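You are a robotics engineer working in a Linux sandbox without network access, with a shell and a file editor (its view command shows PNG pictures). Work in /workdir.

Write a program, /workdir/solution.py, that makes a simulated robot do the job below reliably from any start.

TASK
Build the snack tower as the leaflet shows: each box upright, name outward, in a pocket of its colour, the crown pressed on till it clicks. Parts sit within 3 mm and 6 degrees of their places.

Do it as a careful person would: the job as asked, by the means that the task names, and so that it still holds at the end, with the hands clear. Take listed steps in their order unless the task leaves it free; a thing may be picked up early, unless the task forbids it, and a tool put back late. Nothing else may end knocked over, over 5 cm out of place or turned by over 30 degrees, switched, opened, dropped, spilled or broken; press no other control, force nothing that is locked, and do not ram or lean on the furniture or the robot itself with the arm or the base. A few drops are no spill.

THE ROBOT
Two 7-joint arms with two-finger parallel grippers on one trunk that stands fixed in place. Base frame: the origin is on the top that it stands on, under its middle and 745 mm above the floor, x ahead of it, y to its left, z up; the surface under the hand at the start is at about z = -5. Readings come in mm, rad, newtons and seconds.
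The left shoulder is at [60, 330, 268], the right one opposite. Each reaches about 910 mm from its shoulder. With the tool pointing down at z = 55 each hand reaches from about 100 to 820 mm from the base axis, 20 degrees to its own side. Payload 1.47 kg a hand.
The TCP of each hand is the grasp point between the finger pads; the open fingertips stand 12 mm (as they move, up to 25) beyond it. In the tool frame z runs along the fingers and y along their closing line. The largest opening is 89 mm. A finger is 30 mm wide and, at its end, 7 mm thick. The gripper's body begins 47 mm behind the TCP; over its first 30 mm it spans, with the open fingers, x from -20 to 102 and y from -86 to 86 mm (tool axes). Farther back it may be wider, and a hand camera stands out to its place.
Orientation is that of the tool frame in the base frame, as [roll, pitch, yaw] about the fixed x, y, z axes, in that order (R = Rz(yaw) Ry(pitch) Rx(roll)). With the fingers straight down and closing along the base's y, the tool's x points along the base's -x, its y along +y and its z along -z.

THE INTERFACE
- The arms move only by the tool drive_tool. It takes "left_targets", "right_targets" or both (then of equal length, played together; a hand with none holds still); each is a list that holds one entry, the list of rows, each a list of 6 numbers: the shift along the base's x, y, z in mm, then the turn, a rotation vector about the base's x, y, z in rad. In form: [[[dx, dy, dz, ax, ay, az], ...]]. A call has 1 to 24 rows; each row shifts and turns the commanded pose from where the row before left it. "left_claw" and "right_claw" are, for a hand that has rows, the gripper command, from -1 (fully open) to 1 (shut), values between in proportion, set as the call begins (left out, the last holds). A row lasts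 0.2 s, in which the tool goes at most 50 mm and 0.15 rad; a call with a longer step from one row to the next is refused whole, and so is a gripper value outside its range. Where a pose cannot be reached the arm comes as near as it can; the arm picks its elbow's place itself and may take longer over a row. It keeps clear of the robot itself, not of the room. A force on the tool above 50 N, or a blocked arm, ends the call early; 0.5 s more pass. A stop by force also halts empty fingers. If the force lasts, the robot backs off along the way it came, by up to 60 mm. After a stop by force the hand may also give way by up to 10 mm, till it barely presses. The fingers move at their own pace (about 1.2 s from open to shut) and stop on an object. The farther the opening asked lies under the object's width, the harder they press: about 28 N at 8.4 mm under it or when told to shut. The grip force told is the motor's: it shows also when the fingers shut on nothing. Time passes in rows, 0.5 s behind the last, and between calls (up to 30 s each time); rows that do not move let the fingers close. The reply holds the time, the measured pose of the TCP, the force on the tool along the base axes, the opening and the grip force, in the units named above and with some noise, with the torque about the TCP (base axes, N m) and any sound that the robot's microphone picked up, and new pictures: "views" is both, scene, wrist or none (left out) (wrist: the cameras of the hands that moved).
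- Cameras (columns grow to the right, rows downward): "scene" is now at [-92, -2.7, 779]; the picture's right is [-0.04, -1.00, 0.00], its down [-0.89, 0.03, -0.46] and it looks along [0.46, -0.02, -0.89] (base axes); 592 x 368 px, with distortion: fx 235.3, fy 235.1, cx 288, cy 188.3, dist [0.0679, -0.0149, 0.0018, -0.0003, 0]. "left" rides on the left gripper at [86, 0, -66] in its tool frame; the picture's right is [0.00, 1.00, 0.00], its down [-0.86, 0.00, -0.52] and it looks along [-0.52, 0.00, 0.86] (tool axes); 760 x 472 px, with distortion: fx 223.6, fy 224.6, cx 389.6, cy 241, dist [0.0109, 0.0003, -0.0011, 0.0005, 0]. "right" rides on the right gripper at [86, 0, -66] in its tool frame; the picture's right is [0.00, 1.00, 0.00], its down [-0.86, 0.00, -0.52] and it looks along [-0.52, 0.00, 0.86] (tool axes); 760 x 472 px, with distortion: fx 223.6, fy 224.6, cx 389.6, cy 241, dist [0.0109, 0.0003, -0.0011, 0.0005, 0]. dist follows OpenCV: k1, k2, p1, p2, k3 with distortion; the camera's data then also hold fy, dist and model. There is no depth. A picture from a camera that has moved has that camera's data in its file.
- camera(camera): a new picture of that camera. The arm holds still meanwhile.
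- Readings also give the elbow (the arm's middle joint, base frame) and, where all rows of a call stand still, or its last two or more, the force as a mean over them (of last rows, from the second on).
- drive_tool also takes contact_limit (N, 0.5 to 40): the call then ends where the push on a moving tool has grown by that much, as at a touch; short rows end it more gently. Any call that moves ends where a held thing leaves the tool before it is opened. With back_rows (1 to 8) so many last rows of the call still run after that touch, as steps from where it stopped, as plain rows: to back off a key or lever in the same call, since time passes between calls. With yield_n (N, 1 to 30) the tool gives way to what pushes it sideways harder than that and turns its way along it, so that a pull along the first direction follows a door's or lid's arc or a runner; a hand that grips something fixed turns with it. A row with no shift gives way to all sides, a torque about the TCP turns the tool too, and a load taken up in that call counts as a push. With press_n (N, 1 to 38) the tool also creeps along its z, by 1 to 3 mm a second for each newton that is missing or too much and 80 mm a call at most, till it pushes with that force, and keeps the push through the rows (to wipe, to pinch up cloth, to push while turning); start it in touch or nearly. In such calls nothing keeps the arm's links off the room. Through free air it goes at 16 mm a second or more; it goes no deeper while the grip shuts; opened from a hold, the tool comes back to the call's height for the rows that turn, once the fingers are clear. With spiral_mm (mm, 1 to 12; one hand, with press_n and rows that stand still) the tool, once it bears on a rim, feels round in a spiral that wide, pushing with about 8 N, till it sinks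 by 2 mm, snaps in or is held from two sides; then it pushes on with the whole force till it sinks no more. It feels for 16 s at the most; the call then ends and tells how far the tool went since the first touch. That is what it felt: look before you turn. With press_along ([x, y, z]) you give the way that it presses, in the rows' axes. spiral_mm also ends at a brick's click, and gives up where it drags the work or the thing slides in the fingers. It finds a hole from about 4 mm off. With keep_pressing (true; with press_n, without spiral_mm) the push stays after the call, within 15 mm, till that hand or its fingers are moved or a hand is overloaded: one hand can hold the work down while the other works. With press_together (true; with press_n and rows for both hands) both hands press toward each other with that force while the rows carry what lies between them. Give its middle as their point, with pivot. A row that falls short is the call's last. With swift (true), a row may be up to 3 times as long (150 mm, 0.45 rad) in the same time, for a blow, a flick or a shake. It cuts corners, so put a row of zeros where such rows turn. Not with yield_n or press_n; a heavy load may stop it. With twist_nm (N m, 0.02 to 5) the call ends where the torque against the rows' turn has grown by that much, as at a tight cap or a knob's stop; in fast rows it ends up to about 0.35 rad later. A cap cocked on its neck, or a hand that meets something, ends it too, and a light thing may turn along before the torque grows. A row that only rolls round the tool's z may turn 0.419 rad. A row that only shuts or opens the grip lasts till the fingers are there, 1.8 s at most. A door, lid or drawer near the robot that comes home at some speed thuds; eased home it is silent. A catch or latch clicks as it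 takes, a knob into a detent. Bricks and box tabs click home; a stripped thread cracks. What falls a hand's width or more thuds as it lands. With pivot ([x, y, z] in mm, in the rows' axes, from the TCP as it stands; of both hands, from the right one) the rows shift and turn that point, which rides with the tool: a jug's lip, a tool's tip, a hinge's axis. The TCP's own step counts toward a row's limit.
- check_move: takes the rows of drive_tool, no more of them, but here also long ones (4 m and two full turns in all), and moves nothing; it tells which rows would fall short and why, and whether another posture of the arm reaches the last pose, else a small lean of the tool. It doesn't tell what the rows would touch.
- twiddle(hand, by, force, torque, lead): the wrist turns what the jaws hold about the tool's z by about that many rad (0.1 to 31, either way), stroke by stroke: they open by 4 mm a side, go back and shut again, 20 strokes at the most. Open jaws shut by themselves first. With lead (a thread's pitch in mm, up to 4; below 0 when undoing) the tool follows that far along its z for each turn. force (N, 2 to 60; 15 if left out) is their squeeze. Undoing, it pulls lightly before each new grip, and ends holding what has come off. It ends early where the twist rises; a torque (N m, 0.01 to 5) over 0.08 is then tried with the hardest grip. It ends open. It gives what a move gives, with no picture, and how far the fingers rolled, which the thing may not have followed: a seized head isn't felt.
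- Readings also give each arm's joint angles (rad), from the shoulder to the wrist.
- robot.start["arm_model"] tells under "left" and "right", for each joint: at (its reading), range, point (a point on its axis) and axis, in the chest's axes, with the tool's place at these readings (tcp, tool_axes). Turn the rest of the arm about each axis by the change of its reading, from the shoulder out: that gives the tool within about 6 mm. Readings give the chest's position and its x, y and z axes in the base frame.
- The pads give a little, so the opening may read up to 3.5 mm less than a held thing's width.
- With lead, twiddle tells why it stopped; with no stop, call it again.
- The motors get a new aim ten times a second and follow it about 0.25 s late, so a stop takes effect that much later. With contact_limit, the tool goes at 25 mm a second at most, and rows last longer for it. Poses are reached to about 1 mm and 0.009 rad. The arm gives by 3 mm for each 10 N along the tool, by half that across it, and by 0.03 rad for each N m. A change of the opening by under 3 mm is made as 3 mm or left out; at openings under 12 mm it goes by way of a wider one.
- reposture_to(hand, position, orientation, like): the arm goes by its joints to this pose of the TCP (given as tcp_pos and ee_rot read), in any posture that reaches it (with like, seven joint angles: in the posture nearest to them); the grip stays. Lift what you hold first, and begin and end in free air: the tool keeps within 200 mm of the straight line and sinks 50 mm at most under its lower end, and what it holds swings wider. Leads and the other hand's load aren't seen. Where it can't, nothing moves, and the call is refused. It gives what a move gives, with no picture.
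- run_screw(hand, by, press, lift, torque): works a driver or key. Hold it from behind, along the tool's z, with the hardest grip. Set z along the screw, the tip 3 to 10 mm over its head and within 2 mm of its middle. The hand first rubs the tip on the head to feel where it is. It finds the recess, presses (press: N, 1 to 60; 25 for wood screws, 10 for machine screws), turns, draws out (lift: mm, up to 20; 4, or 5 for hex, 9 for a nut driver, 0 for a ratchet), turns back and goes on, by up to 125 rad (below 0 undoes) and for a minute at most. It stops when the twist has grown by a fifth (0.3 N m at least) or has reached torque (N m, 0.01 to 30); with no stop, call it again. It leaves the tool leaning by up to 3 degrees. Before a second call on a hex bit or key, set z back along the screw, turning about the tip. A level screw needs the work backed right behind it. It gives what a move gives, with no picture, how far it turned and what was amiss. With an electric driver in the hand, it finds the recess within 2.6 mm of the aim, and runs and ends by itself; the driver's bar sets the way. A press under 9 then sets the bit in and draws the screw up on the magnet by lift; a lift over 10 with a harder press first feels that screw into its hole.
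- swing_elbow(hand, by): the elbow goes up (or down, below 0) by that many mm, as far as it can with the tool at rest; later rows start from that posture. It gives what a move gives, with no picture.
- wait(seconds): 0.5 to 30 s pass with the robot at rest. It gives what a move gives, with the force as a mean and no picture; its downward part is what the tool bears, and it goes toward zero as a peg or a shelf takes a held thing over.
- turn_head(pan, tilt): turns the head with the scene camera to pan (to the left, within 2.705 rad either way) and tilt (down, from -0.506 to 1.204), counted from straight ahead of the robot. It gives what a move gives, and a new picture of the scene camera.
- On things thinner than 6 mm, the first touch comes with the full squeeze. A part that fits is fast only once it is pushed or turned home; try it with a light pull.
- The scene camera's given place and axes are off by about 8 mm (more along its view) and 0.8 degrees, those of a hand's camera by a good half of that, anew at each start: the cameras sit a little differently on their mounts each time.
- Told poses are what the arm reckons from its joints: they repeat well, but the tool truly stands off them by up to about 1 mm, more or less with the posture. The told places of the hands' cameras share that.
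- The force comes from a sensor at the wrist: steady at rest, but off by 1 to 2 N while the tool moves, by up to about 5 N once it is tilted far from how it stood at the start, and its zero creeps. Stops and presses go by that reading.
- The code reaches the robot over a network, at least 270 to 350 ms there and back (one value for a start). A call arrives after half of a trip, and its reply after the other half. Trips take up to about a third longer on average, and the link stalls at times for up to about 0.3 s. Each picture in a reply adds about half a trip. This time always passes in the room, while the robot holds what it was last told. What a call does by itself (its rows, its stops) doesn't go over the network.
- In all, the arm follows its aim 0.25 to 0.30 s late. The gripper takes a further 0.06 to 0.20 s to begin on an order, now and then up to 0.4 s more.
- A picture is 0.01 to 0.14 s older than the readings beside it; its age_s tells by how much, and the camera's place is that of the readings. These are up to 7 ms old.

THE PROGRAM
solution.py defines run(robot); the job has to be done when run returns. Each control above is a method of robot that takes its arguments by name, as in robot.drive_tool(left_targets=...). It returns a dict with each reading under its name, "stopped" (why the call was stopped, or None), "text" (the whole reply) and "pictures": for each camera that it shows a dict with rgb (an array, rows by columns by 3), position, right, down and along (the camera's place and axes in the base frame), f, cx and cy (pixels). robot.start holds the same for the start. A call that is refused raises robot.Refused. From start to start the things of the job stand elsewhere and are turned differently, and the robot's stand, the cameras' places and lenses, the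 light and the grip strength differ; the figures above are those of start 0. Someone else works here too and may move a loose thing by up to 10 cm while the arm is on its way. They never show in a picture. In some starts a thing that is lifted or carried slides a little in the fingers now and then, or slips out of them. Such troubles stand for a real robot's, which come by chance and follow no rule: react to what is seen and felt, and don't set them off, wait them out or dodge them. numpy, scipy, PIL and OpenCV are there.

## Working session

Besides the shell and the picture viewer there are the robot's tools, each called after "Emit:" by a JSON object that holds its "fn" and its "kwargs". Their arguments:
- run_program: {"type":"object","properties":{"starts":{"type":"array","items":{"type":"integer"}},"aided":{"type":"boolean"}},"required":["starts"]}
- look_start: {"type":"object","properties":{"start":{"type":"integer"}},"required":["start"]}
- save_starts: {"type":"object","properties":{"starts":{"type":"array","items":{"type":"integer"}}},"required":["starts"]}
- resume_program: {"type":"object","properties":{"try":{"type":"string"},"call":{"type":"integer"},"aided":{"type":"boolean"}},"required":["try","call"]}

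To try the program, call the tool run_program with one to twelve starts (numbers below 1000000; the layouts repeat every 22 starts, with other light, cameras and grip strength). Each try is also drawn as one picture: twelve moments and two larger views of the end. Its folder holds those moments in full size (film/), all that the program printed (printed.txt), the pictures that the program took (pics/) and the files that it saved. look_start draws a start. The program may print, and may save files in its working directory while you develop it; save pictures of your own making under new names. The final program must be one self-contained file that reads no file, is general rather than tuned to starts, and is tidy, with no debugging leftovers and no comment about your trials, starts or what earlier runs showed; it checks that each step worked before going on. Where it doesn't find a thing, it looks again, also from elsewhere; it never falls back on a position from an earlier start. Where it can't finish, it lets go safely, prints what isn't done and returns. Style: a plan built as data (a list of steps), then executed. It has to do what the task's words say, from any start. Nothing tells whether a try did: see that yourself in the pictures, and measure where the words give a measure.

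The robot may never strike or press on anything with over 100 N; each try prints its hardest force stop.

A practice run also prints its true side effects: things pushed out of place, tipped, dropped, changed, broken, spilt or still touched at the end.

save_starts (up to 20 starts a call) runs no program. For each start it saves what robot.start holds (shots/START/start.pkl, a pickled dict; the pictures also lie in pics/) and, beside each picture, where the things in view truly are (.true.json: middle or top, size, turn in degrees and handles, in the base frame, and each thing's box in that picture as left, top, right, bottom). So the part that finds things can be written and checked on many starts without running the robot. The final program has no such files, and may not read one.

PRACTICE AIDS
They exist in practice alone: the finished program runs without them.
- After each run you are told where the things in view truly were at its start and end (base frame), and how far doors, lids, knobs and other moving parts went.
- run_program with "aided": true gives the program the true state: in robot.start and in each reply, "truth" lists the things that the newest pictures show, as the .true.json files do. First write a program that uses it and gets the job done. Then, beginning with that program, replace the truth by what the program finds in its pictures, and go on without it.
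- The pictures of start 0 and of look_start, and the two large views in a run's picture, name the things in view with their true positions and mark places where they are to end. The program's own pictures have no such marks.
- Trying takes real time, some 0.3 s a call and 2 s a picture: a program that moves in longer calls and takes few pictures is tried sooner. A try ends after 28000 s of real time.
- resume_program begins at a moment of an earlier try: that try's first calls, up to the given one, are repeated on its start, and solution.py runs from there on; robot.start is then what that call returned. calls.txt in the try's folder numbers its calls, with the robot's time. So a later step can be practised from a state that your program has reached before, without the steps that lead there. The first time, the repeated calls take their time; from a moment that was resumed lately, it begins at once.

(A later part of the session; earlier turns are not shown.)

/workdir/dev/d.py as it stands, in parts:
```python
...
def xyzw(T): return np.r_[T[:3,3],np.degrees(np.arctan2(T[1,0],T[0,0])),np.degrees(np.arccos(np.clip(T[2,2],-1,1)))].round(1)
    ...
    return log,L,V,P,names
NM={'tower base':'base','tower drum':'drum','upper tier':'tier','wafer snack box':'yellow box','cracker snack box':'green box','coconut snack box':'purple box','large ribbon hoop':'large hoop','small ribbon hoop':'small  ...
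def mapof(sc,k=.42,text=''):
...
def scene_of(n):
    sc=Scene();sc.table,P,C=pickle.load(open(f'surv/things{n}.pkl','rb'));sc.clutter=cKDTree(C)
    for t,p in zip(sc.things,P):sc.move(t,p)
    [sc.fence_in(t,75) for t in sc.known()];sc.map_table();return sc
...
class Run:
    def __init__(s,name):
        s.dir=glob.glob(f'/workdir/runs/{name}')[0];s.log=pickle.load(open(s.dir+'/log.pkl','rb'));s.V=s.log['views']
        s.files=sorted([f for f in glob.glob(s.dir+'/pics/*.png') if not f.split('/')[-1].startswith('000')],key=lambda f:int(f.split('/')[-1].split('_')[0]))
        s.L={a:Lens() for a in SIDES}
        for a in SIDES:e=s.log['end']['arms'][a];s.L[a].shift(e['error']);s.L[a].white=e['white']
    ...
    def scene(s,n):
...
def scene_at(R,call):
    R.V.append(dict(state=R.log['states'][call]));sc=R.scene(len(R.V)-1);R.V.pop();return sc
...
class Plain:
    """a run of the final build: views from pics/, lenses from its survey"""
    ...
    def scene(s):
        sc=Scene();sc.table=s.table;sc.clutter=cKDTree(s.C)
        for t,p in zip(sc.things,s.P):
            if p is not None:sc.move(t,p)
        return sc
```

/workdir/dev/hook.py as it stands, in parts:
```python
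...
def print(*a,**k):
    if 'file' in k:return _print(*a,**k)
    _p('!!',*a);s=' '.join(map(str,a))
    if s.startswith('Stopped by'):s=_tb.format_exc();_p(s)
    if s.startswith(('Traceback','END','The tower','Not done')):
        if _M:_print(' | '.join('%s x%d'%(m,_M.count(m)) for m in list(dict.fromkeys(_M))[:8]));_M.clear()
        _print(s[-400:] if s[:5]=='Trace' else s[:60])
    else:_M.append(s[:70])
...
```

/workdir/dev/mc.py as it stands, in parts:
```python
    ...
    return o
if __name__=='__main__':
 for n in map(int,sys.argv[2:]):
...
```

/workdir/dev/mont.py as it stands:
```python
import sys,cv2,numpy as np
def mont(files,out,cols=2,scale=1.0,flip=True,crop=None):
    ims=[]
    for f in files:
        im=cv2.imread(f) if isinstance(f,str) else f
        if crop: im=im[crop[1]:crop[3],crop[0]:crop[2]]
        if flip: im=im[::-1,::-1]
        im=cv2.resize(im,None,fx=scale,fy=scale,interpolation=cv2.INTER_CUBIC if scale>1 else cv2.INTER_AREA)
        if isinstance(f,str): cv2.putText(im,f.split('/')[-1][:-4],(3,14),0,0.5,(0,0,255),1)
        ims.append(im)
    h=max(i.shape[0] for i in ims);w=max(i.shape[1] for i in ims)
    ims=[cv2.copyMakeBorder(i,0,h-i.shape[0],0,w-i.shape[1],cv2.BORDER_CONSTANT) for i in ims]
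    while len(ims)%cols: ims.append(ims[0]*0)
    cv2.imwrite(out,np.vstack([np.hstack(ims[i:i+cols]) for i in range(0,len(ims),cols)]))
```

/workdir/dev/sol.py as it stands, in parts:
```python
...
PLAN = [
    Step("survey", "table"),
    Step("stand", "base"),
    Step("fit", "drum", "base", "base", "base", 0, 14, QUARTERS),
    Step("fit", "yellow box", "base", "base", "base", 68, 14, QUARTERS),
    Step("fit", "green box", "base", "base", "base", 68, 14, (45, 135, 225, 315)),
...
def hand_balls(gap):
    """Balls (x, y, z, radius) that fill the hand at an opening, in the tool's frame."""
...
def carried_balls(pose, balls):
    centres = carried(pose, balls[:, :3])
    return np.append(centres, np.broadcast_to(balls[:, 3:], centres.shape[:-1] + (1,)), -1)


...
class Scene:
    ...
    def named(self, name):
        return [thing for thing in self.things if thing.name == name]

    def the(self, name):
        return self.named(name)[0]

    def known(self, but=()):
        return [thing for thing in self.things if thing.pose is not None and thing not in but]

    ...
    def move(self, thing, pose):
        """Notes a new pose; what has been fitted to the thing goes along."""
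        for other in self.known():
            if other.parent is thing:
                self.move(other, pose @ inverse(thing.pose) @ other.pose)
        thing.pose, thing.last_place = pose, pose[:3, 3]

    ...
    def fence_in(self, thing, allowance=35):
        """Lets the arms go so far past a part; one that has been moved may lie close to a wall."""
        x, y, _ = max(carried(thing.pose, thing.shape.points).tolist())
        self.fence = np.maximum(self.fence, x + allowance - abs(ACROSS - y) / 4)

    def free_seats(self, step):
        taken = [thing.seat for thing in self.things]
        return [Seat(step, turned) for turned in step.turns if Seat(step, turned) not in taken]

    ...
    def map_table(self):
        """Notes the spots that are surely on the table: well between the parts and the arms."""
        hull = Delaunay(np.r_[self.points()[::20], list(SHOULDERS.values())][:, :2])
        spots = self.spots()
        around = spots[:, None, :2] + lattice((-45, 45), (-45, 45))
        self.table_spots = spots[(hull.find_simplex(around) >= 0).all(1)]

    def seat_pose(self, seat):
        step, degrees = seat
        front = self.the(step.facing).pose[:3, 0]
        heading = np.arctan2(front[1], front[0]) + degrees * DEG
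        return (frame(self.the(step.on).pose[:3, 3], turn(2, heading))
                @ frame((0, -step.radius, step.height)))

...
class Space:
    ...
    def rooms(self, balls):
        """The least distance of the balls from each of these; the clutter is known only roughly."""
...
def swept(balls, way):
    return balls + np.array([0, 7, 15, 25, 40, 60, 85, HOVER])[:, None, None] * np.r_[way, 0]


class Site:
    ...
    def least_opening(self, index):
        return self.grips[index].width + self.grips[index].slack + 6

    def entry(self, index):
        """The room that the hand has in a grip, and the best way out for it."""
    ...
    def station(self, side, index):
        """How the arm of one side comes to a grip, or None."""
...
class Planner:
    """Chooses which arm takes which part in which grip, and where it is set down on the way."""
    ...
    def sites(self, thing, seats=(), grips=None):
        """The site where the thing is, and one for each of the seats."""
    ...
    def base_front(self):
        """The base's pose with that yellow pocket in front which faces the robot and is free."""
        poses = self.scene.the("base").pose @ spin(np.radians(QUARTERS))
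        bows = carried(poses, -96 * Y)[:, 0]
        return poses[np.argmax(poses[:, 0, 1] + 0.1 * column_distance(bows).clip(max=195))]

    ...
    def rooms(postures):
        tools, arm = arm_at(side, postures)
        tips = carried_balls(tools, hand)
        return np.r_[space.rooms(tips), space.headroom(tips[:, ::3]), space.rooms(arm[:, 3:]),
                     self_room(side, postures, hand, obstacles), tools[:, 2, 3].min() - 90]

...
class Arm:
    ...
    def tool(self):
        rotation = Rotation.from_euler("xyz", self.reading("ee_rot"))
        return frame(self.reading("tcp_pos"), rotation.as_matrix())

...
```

View /tmp/a.png

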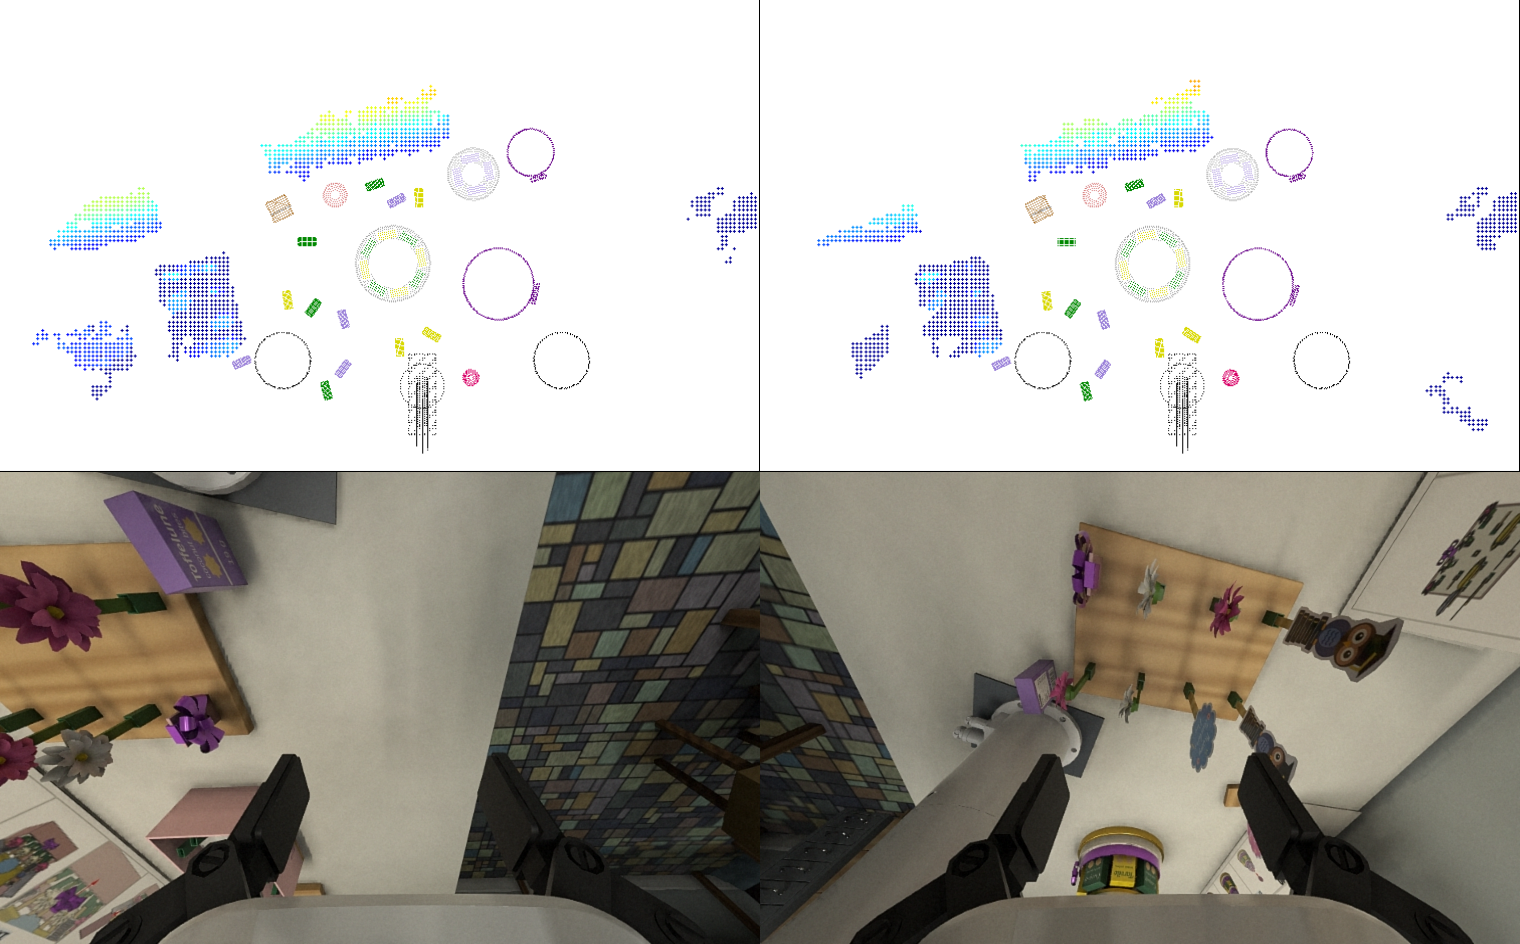

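```bash
cd /workdir/dev; cat > l20.py <<'E'
from d import *
def scenes20():
    S={}
    for d in sorted(glob.glob('/workdir/runs/0[2-9]*')):
        n=int(d.split('start')[-1]);nm=d.split('/')[-1]
        if n%22!=20 or int(nm[:3])<28:continue
        try:
            if os.path.exists(d+'/log.pkl'):R=Run(nm);sc=scene_at(R,sorted(R.log['states'])[1])
            else:sc=Plain(nm).scene();sc.map_table();[sc.fence_in(t,75) for t in sc.known()]
        except Exception as e:print(nm,repr(e)[:50]);continue
        S[nm]=sc
    S['surv20']=scene_of(20)
    for nm,sc in list(S.items()):
        pl=Planner(sc);sc.move(sc.the('base'),pl.base_front())
        box=[t for t in sc.named('purple box') if t.pose is not None and t.pose[1,3]>400]
        if not box:del S[nm];continue
        sc.box=box[0]
        for st in PLAN[:10]:
            if st.action=='fit':
                for t in sc.named(st.part):
                    if t is not sc.box and not t.seat:s=sc.free_seats(st)[0];sc.move(t,sc.seat_pose(s));t.parent=sc.the(st.on);t.seat=s
    return S
if __name__=='__main__':
  for nm,sc in scenes20().items():
    pl=Planner(sc);so,_=pl.sites(sc.box);o=[]
    for i in np.nonzero(np.isfinite(so.least_costs))[0]:
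        s=so.station('left',i)
        if s:g=so.grips[i];o.append((-so.entry(i)[0],'w%d sl%d z%s room %.1f %s'%(g.width,g.slack,s.tool[:3,2].round(1),so.entry(i)[0],np.round(so.space.rooms(swept(carried_balls(s.tool,hand_balls(round(so.least_opening(i)))),s.way))[1:4],0))))
    print(nm,xyzw(sc.box.pose)[:4],len(o),[x[1] for x in sorted(o)[:3]])
E
OMP_NUM_THREADS=1 python l20.py; for r in ../runs/0{28_start42,34_start86,34_start108,47_start152}; do grep -A9 "MOVE.*purple.*\[ 5[0-9].. 42" $r/trace.txt | cut -c1-150 | head -12; done
```

```text
028_start42 [ 56.  427.5  -7.3 -66.7] 1 ['w18 sl10 z[ 0.7 -0.7 -0.3] room 1.6 [23.  2. 46.]']
034_start108 [ 55.  426.8  -5.  -65. ] 3 ['w18 sl10 z[ 0.7 -0.7 -0.3] room 2.6 [21.  3. 50.]', 'w18 sl10 z[ 0.5 -0.5 -0.7] room 1.8 [19.  2. 97.]', 'w18 sl10 z[ 0.5 -0.5 -0.7] room 1.8 [19.  2. 90.]']
034_start86 [ 55.6 427.9  -1.7 -66.7] 4 ['w18 sl0 z[ 0.4 -0.9 -0.3] room 2.6 [34.  3. 46.]', 'w18 sl10 z[ 0.7 -0.7 -0.3] room 2.1 [23.  2. 46.]', 'w18 sl10 z[ 0.5 -0.5 -0.7] room 1.6 [20.  2. 86.]']
041_start130 [ 55.7 428.2  -6.1 -67.4] 1 ['w18 sl16 z[ 0.8 -0.5 -0.3] room 2.5 [19.  3. 47.]']
042_start130 [ 63.6 433.5  -6.5 -34. ] 10 ['w18 sl0 z[ 0.8 -0.5 -0.3] room 5.1 [28.  5. 46.]', 'w18 sl0 z[ 0.6 -0.4 -0.7] room 4.0 [26.  4. 38.]', 'w18 sl0 z[ 0.6 -0.4 -0.7] room 4.0 [26.  4.  5.]']
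043_start218 [ 55.8 428.2  -3.8 -66.6] 0 []
047_start152 [ 56.5 426.1  -6.6 -66.6] 3 ['w18 sl10 z[ 0.7 -0.7 -0.3] room 1.9 [21.  2. 46.]', 'w18 sl10 z[ 0.5 -0.5 -0.7] room 1.7 [18.  2. 86.]', 'w18 sl10 z[ 0.5 -0.5 -0.7] room 1.7 [18.  2. 94.]']
049_start240 [ 55.7 426.8  -2.8 -67.4] 0 []
surv20 [ 53.  428.6  -7.4 -66.4] 9 ['w18 sl0 z[ 0.4 -0.9 -0.3] room 3.9 [35.  4. 46.]', 'w18 sl16 z[ 0.8 -0.5 -0.3] room 3.6 [20.  4. 46.]', 'w18 sl10 z[ 0.7 -0.7 -0.3] room 3.1 [24.  3. 46.]']
MOVE call 372 t830 purple box left RELAY c58 w18 g10 lean 75/75 [ 56.  427.5  -7.3] [164.  -58.   -6.5]
   track purple box [99] OK m1.79 q1.26 s1.03 w1673 n125 [ 0.3  0.3 -0.2 -0.4 -0.   0.1]
   track purple box [100] OK m1.79 q1.20 s1.07 w1466 n125 [ 0.   0.1 -0.3 -0.3  0.   0.1]
   feel (5,) False [-0.2  0.4  0.2  0.2 -0.  -0.1] [-3.5  0.2 -0.4]
   held gap 17.5 F 16.1 [-0.   0.  -0.6  0.   0.   0. ]
   REFUSED 385  was refused: it found no way there; nothing moved left [291. 614. 397.] [-0.38, 0.29, -0.78, 1.29, 0.28, 2.31, -2.32] from [-1.01, 0.6
   REFUSED 385  was refused: it found no way there; nothing moved left [ 94. 633. 312.] [-0.7, 0.47, -1.07, 1.61, 0.24, 2.35, 0.18] from [-1.01, 0.66,
   track purple box [101] OK m1.01 q0.88 s0.48 w907 n24 [ 0.9 -0.   1.5 -0.  -1.2 -0. ]
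   feel (5,) False [-0.1  0.9  0.5 -0.2 -0.1 -0.1] [ 1.6  1.4 -3.3]
   track purple box [102] LOST m0.88 q0.78 s0.42 w817 n24 [ 0.2 -0.  -0.3 -0.  -0.1  0. ]
MOVE call 386 t854 purple box left RELAY c42 w18 g10 lean 45/45 [ 55.6 427.9  -1.7] [332.  242.   -1.9]
   track purple box [103] OK m1.92 q1.27 s1.16 w1619 n125 [ 0.1 -0.6  0.1  0.6  0.   0.6]
   track purple box [104] OK m1.88 q1.18 s1.18 w1498 n125 [ 0.1 -0.3 -0.6  0.1 -0.   0.1]
   feel (5,) False [-0.   0.1  0.7  0.  -0.2  0.3] [0.3 0.4 0.9]
   held gap 17.6 F 13.0 [0.5 0.  0.4 0.  0.  0. ]
   track purple box [105] OK m1.03 q0.14 s0.95 w384 n16 [-0.4  0.   0.4  0.  -0.7 -0. ]
   feel (5,) False [-0.4 -0.3  1.1  0.  -0.1 -0. ] [ 0.6 -0.6 -0.1]
   track purple box [106] OK m1.47 q0.89 s0.94 w1351 n16 [-1.5 -0.   1.2  0.  -2.1  0. ]
   feel (2, 4) True [-0.2 -0.5  5.4  0.1  0.1 -0. ] [ 0.5 -0.6  0.9]
   track purple box [107] OK m1.75 q1.38 s0.97 w1169 n125 [ -0.2   4.1  -0.3 -11.5  -0.  -12.3]
MOVE call 369 t787 purple box left RELAY c40 w18 g10 lean 45/45 [ 55.  426.8  -5. ] [452.    2.   -6.3]
   track purple box [101] OK m1.92 q1.31 s1.14 w1807 n125 [0.4 0.8 1.  1.8 0.  1.8]
   track purple box [102] OK m1.95 q1.31 s1.17 w1681 n122 [-0.  -0.1 -0.4  0.1 -0.   0.1]
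   feel (5,) False [ 0.6 -0.1 -0.1  0.2  0.3 -0.2] [ 1.   0.8 -0.5]
   held gap 17.6 F 11.8 [ 0.2  0.  -0.2  0.   0.   0. ]
   REFUSED 382  was refused: it found no way there; nothing moved left [360. 330. 368.] [0.63, -0.17, -0.3, 1.85, -0.37, 2.03, -0.62] from [-1.91, -0.
   track purple box [103] OK m1.48 q0.89 s0.94 w1117 n16 [-2.4  0.   1.2 -0.  -2.1 -0. ]
   feel (5,) False [ 0.5  0.3 -0.9 -0.1  0.1  0.2] [0.6 2.3 1.3]
   track purple box [104] OK m1.55 q0.98 s0.96 w1113 n16 [-1.4 -0.   0.6 -0.  -1.5 -0. ]
   feel (2, 4) True [ 0.9 -0.3  4.9  0.  -0.   0.1] [0.5 2.4 1.2]
MOVE call 379 t826 purple box left RELAY c41 w18 g10 lean 45/45 [ 56.5 426.1  -6. ] [332.  242.   -6.2]
   track purple box [100] OK m1.86 q1.25 s1.12 w1611 n125 [ 1.1 -0.1 -1.   0.7 -0.   0.7]
   track purple box [101] OK m1.75 q1.10 s1.09 w1635 n123 [ 0.3  0.3 -1.   0.1  0.   0.1]
   feel (5,) False [ 0.3 -0.1  0.1 -0.   0.1 -0.1] [ 1.2 -0.8 -0.2]
   held gap 17.6 F 11.8 [ -0.3   5.1   0.7 -14.1  -0.  -14.1]
   track purple box [102] OK m2.05 q1.37 s1.27 w897 n16 [-2.2  0.   2.2  0.  -2.7  0. ]
   feel (5,) False [-0.   0.2 -0.1 -0.1  0.2 -0.4] [ 1.3 -0.5  0.2]
   track purple box [103] OK m2.08 q1.35 s1.30 w1022 n16 [-0.5  0.   0.3  0.  -0.5  0. ]
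   feel (2, 4) True [ 0.2 -0.4  4.4  0.  -0.2  0.2] [ 1.  -0.8  0.3]
   track purple box [104] OK m2.08 q1.40 s1.30 w1216 n92 [ 0.8 -0.2 -0.7 -0.3 -0.  -0.3]
```

```bash
cd /workdir; ls; cmp solution.py dev/final_v3.py && echo same; wc -l solution.py src/*
```

```text
__pycache__
build.sh
dev
pics
runs
shots
solution.py
src
start0
same
  2492 solution.py
    18 src/00_head.py
    31 src/05_plan.py
    83 src/10_math.py
   288 src/20_shapes.py
   116 src/25_kinematics.py
   235 src/30_views.py
    59 src/35_calib.py
   112 src/37_colour.py
   146 src/40_kinds.py
    52 src/48_stereo.py
   427 src/50_scene.py
   339 src/60_planner.py
   160 src/70_arms.py
   426 src/80_builder.py
  4984 total
```

```bash
cd /workdir/dev; (OMP_NUM_THREADS=1 nohup python fin2.py 049 > /tmp/fin049.txt 2>&1 &); cat ../src/40_kinds.py
```

```text
# ---------------------------------------------------------------- the parts and how to hold them

# slack: the further opening that a grip needs.  A rough grip turns or dents the part, so it
# serves to move it on the table but not to seat it.  dip: how far the fingertips feel on for
# the table before they close.  squared: the grip that a skew one becomes as they close.
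Grip = namedtuple("Grip", "tool width cost slack is_rough dip squared",
                  defaults=(0, False, 0, None))
ALL_ROUND = range(0, 180, 15)
SHIFTS = [(x, y, 0) for x, y in (
    (0, 0), (0, 0), (0, 1.3), (0, -1.3), (1.3, 0), (-1.3, 0), (1.5, 1.5), (-1.5, -1.5), (1.5, -1.5),
    (-1.5, 1.5), (0, 2.7), (0, -2.7), (2.7, 0), (-2.7, 0))]
SWEEP = [(x, 0, 0) for x in (0, 0, 2.4, -2.4, 4.8, -4.8, 7.2, -7.2)] + SHIFTS[2:10]
TWISTS = [(0, 0, degrees) for degrees in (0, 0, 7, -7)]


def grips_at(centre, headings, width, cost=0.0, depth=11, most=180):
    """Grips whose fingertips reach so deep past a point of a part, tilted up to so many degrees.

    At heading 0 the fingers close along the part's y.
    """
    tilts = [tilt for tilt in range(-165, 181, 15) if abs(tilt) <= most]
    return [Grip(frame(centre, turn(2, heading) @ turn(1, tilt) @ turn(2, flip) @ DOWN)
                 @ frame((depth - tip_reach(width)) * Z), width, cost)
            for heading, tilt, flip in lattice(headings, tilts, (0, 180)) * DEG]


def box_grips(height):
    grips = []
    for level, extra in ((height - 15, 0), (height / 2, 3), (20, 5)):
        for aside in (0, -1, 1, -1.7, 1.7):
            grips += grips_at((12 * aside, 0, level), [0], 18, extra + 3 * abs(aside))
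            grips += grips_at((0, 5 * aside, level), [90], 42, extra + 1 + abs(aside))
    grips += [Grip(frame((aside, 0, height / 2), turn(0, 90 * DEG)) @ grip.tool, height, 8, 0, True)
              for aside in (0, -12, 12) for grip in grips_at((0, 0, 0), [0], height, depth=5)]
    for end, skew in product((-15, 15), (-45, -33, -20, 20, 33, 45)):
        askew, square = (grips_at((end, 0, height - 15), [heading], 18) for heading in (skew, 0))
        grips += [Grip(grip.tool, 18, 4 + 0.3 * abs(skew), 0.5 * abs(skew), True, squared=squared)
                  for grip, squared in zip(askew, square)]
    return grips


def bow_grips(radius, bow, is_soft=False):
    """By the bow of a hoop, best with the camera over the ring; a soft one only from above."""
    grips = grips_at((0, -radius - 14, bow), [90], 2 * bow, 0, 0.27 * bow, 0)
    if not is_soft:
        grips += grips_at((0, -radius - 14, 1.15 * bow), [90], 2 * bow, 3, 6, 45)
    return [grip._replace(cost=grip.cost + 6 * (grip.tool[1, 0] < 0), is_rough=is_soft)
            for grip in grips]


def band_grips(radius, depth, cost):
    return [grip for heading in range(45, 316, 30)
            for grip in grips_at(turn(2, heading * DEG) @ (0, 1.3 - radius, BAND_HEIGHT - 3),
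                                 [heading], 4, cost, depth - 3, 30)]


def rough_grips(radius, height, slants, width, slack):
    """All round a part, with the line between the fingers slanted towards its axis."""
    return [Grip(spin(heading) @ frame((0, -radius, height), turn(0, slant)) @ grip.tool,
                 width, 8, slack, True)
            for heading, slant in lattice(range(0, 360, 30), slants) * DEG
            for grip in grips_at((0, 0, 0), [0], width, depth=5)]


def stick_grips():
    """By a corner of the fingertips, which can pinch the stick of a topper that lies flat."""
    return [Grip(frame(33 * Z, turn(0, side * tilt * DEG) @ turn(2, heading * DEG) @ DOWN)
                 @ frame((corner, 0, 1 - tip_reach(4))), 4, 10, dip=2)
            for side, tilt, heading, corner
            in product((-1, 1), (35, 42, 60, 90, 120), (-90, 90), (-12.2, 12.2))]


class Kind:
    """A kind of part.

    usual: how well its colours and its edges match in a good sighting.
    squeeze: by how much the fingers are told to close past its width.
    handles: grips that can be had while it is in its seat.
    sinks: how far the hand lowers it from where it could first touch.
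    slides: how far it then slides down by itself, where the fingers cannot follow.
    nudges: the shifts and turns (x, y, degrees) with which it is tried in its seat.
    swivel: by how many degrees it may turn about the fingers; 0 if they square it up.
    blur: the shift in the hand (mm, degrees) that cannot be told from the dent of the grip.
    play: by how much its pose may be off when it is looked at again.
    rests: the ways (axis, degrees) in which it can stand or lie on the table.
    twins: the turns that leave its outline, but not its colours, as they are.
    plain_radius: within this radius, its colours are the same for all twins.
    vague_turns: turns about its axis that only its edges tell apart.
    vague_headings: such turns about the vertical, when it lies.
    """

    def __init__(self, name, shape, usual, grips=(), handles=(), squeeze=9, sinks=17, slides=0,
                 nudges=SHIFTS, swivel=1.5, count=1, blur=(0, 0), play=loose(2, 4, 1.2),
                 rests=((0, 0),), twins=(np.eye(4),), plain_radius=0, vague_turns=(0,),
                 vague_headings=(0,)):
        self.name, self.shape, self.count, self.grips, self.blur = name, shape, count, grips, blur
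        (self.usual_quality, self.usual_support), self.handles, self.slides = usual, handles, slides
        self.squeeze, self.sinks, self.swivel, self.play = squeeze, sinks, swivel, play
        self.vague_turns = spin(np.radians(vague_turns))
        self.vague_headings = spin(np.radians(vague_headings))
        self.nudges, self.twins = nudges, np.array(twins)
        self.telling_patches = shape.patches[length(shape.patches[:, :2]) >= plain_radius]
        self.plain_part = Shape()
        self.plain_part.rounds = [solid for solid in shape.rounds if solid[0] < plain_radius]
        self.rests = [shape.resting(turn(axis, degrees * DEG)) for axis, degrees in rests]


def box_kind(name, colour, height, quality):
    return Kind(name, box_shape(colour, height), (quality, 0.75), box_grips(height), squeeze=5,
                swivel=0, count=4, rests=[(0, 0), (0, 90), (0, -90), (1, 90), (1, -90), (0, 180)],
                blur=(1.6, 1.5), twins=spin([0, np.pi]), vague_turns=(0, -30, -15, 15, 30))


def hoop_kind(name, radius, bow, grips, is_soft=False, **traits):
    handles = bow_grips(radius, bow, is_soft)
    return Kind(name, hoop_shape(radius, bow), (0.75, 0.8), handles + grips, handles,
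                play=loose(2, 0, 1.2), twins=spin(np.arange(360) * DEG),
                plain_radius=radius + 1, **traits)


SIGN_GRIPS = grips_at((0, -0.6, 69), [0], 5, most=90)
KINDS = {kind.name: kind for kind in (
    Kind("base", base_shape(), (0.5, 0.85), grips_at((0, 0, 26), (0, 90), 14, 0, 6, 30),
         twins=spin([0, np.pi / 4])),
    Kind("tier", tier_shape(), (0.4, 0.82),
         grips_at((0, 0, 54), ALL_ROUND, 24) + rough_grips(50, 9, [90], 18, 4),
         nudges=TWISTS, rests=[(0, 0), (0, 132)], vague_turns=range(0, 90, 15)),
    hoop_kind("large hoop", 84.2, 26, band_grips(84.2, 11, 8), sinks=60, nudges=SHIFTS[:2]),
    hoop_kind("small hoop", 55.7, 20, band_grips(55.7, 7, 0), is_soft=True, squeeze=6, sinks=8,
              slides=40),
    Kind("drum", drum_shape(), (0.85, 0.78),
         grips_at((0, 0, 60), ALL_ROUND, 56) + rough_grips(0, 22, [0], 56, 0),
         nudges=TWISTS, rests=[(0, 0), (0, 90)], vague_turns=range(0, 90, 15),
         vague_headings=(0, 180)),
    box_kind("yellow box", YELLOW, 75, 0.8),
    box_kind("green box", GREEN, 75, 0.7),
    box_kind("purple box", LILAC, 62, 0.7),
    Kind("crown", crown_shape(), (0.9, 0.8),
         grips_at((0, 0, 18), ALL_ROUND, 38) + rough_grips(0, 15, (0, 30, 60, 90), 30, 12),
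         sinks=11, rests=[(0, 0), (0, 90), (0, 180)], vague_headings=range(0, 360, 20)),
    Kind("holder", holder_shape(), (0.8, 0.8)),
    Kind("topper", topper_shape(), (0.8, 0.7), SIGN_GRIPS + stick_grips(), SIGN_GRIPS,
         sinks=22, nudges=SWEEP, play=loose(1, 4, 0.5, 1.5), rests=[(0, 90), (0, -90)],
         twins=spin([0, np.pi])))}
```

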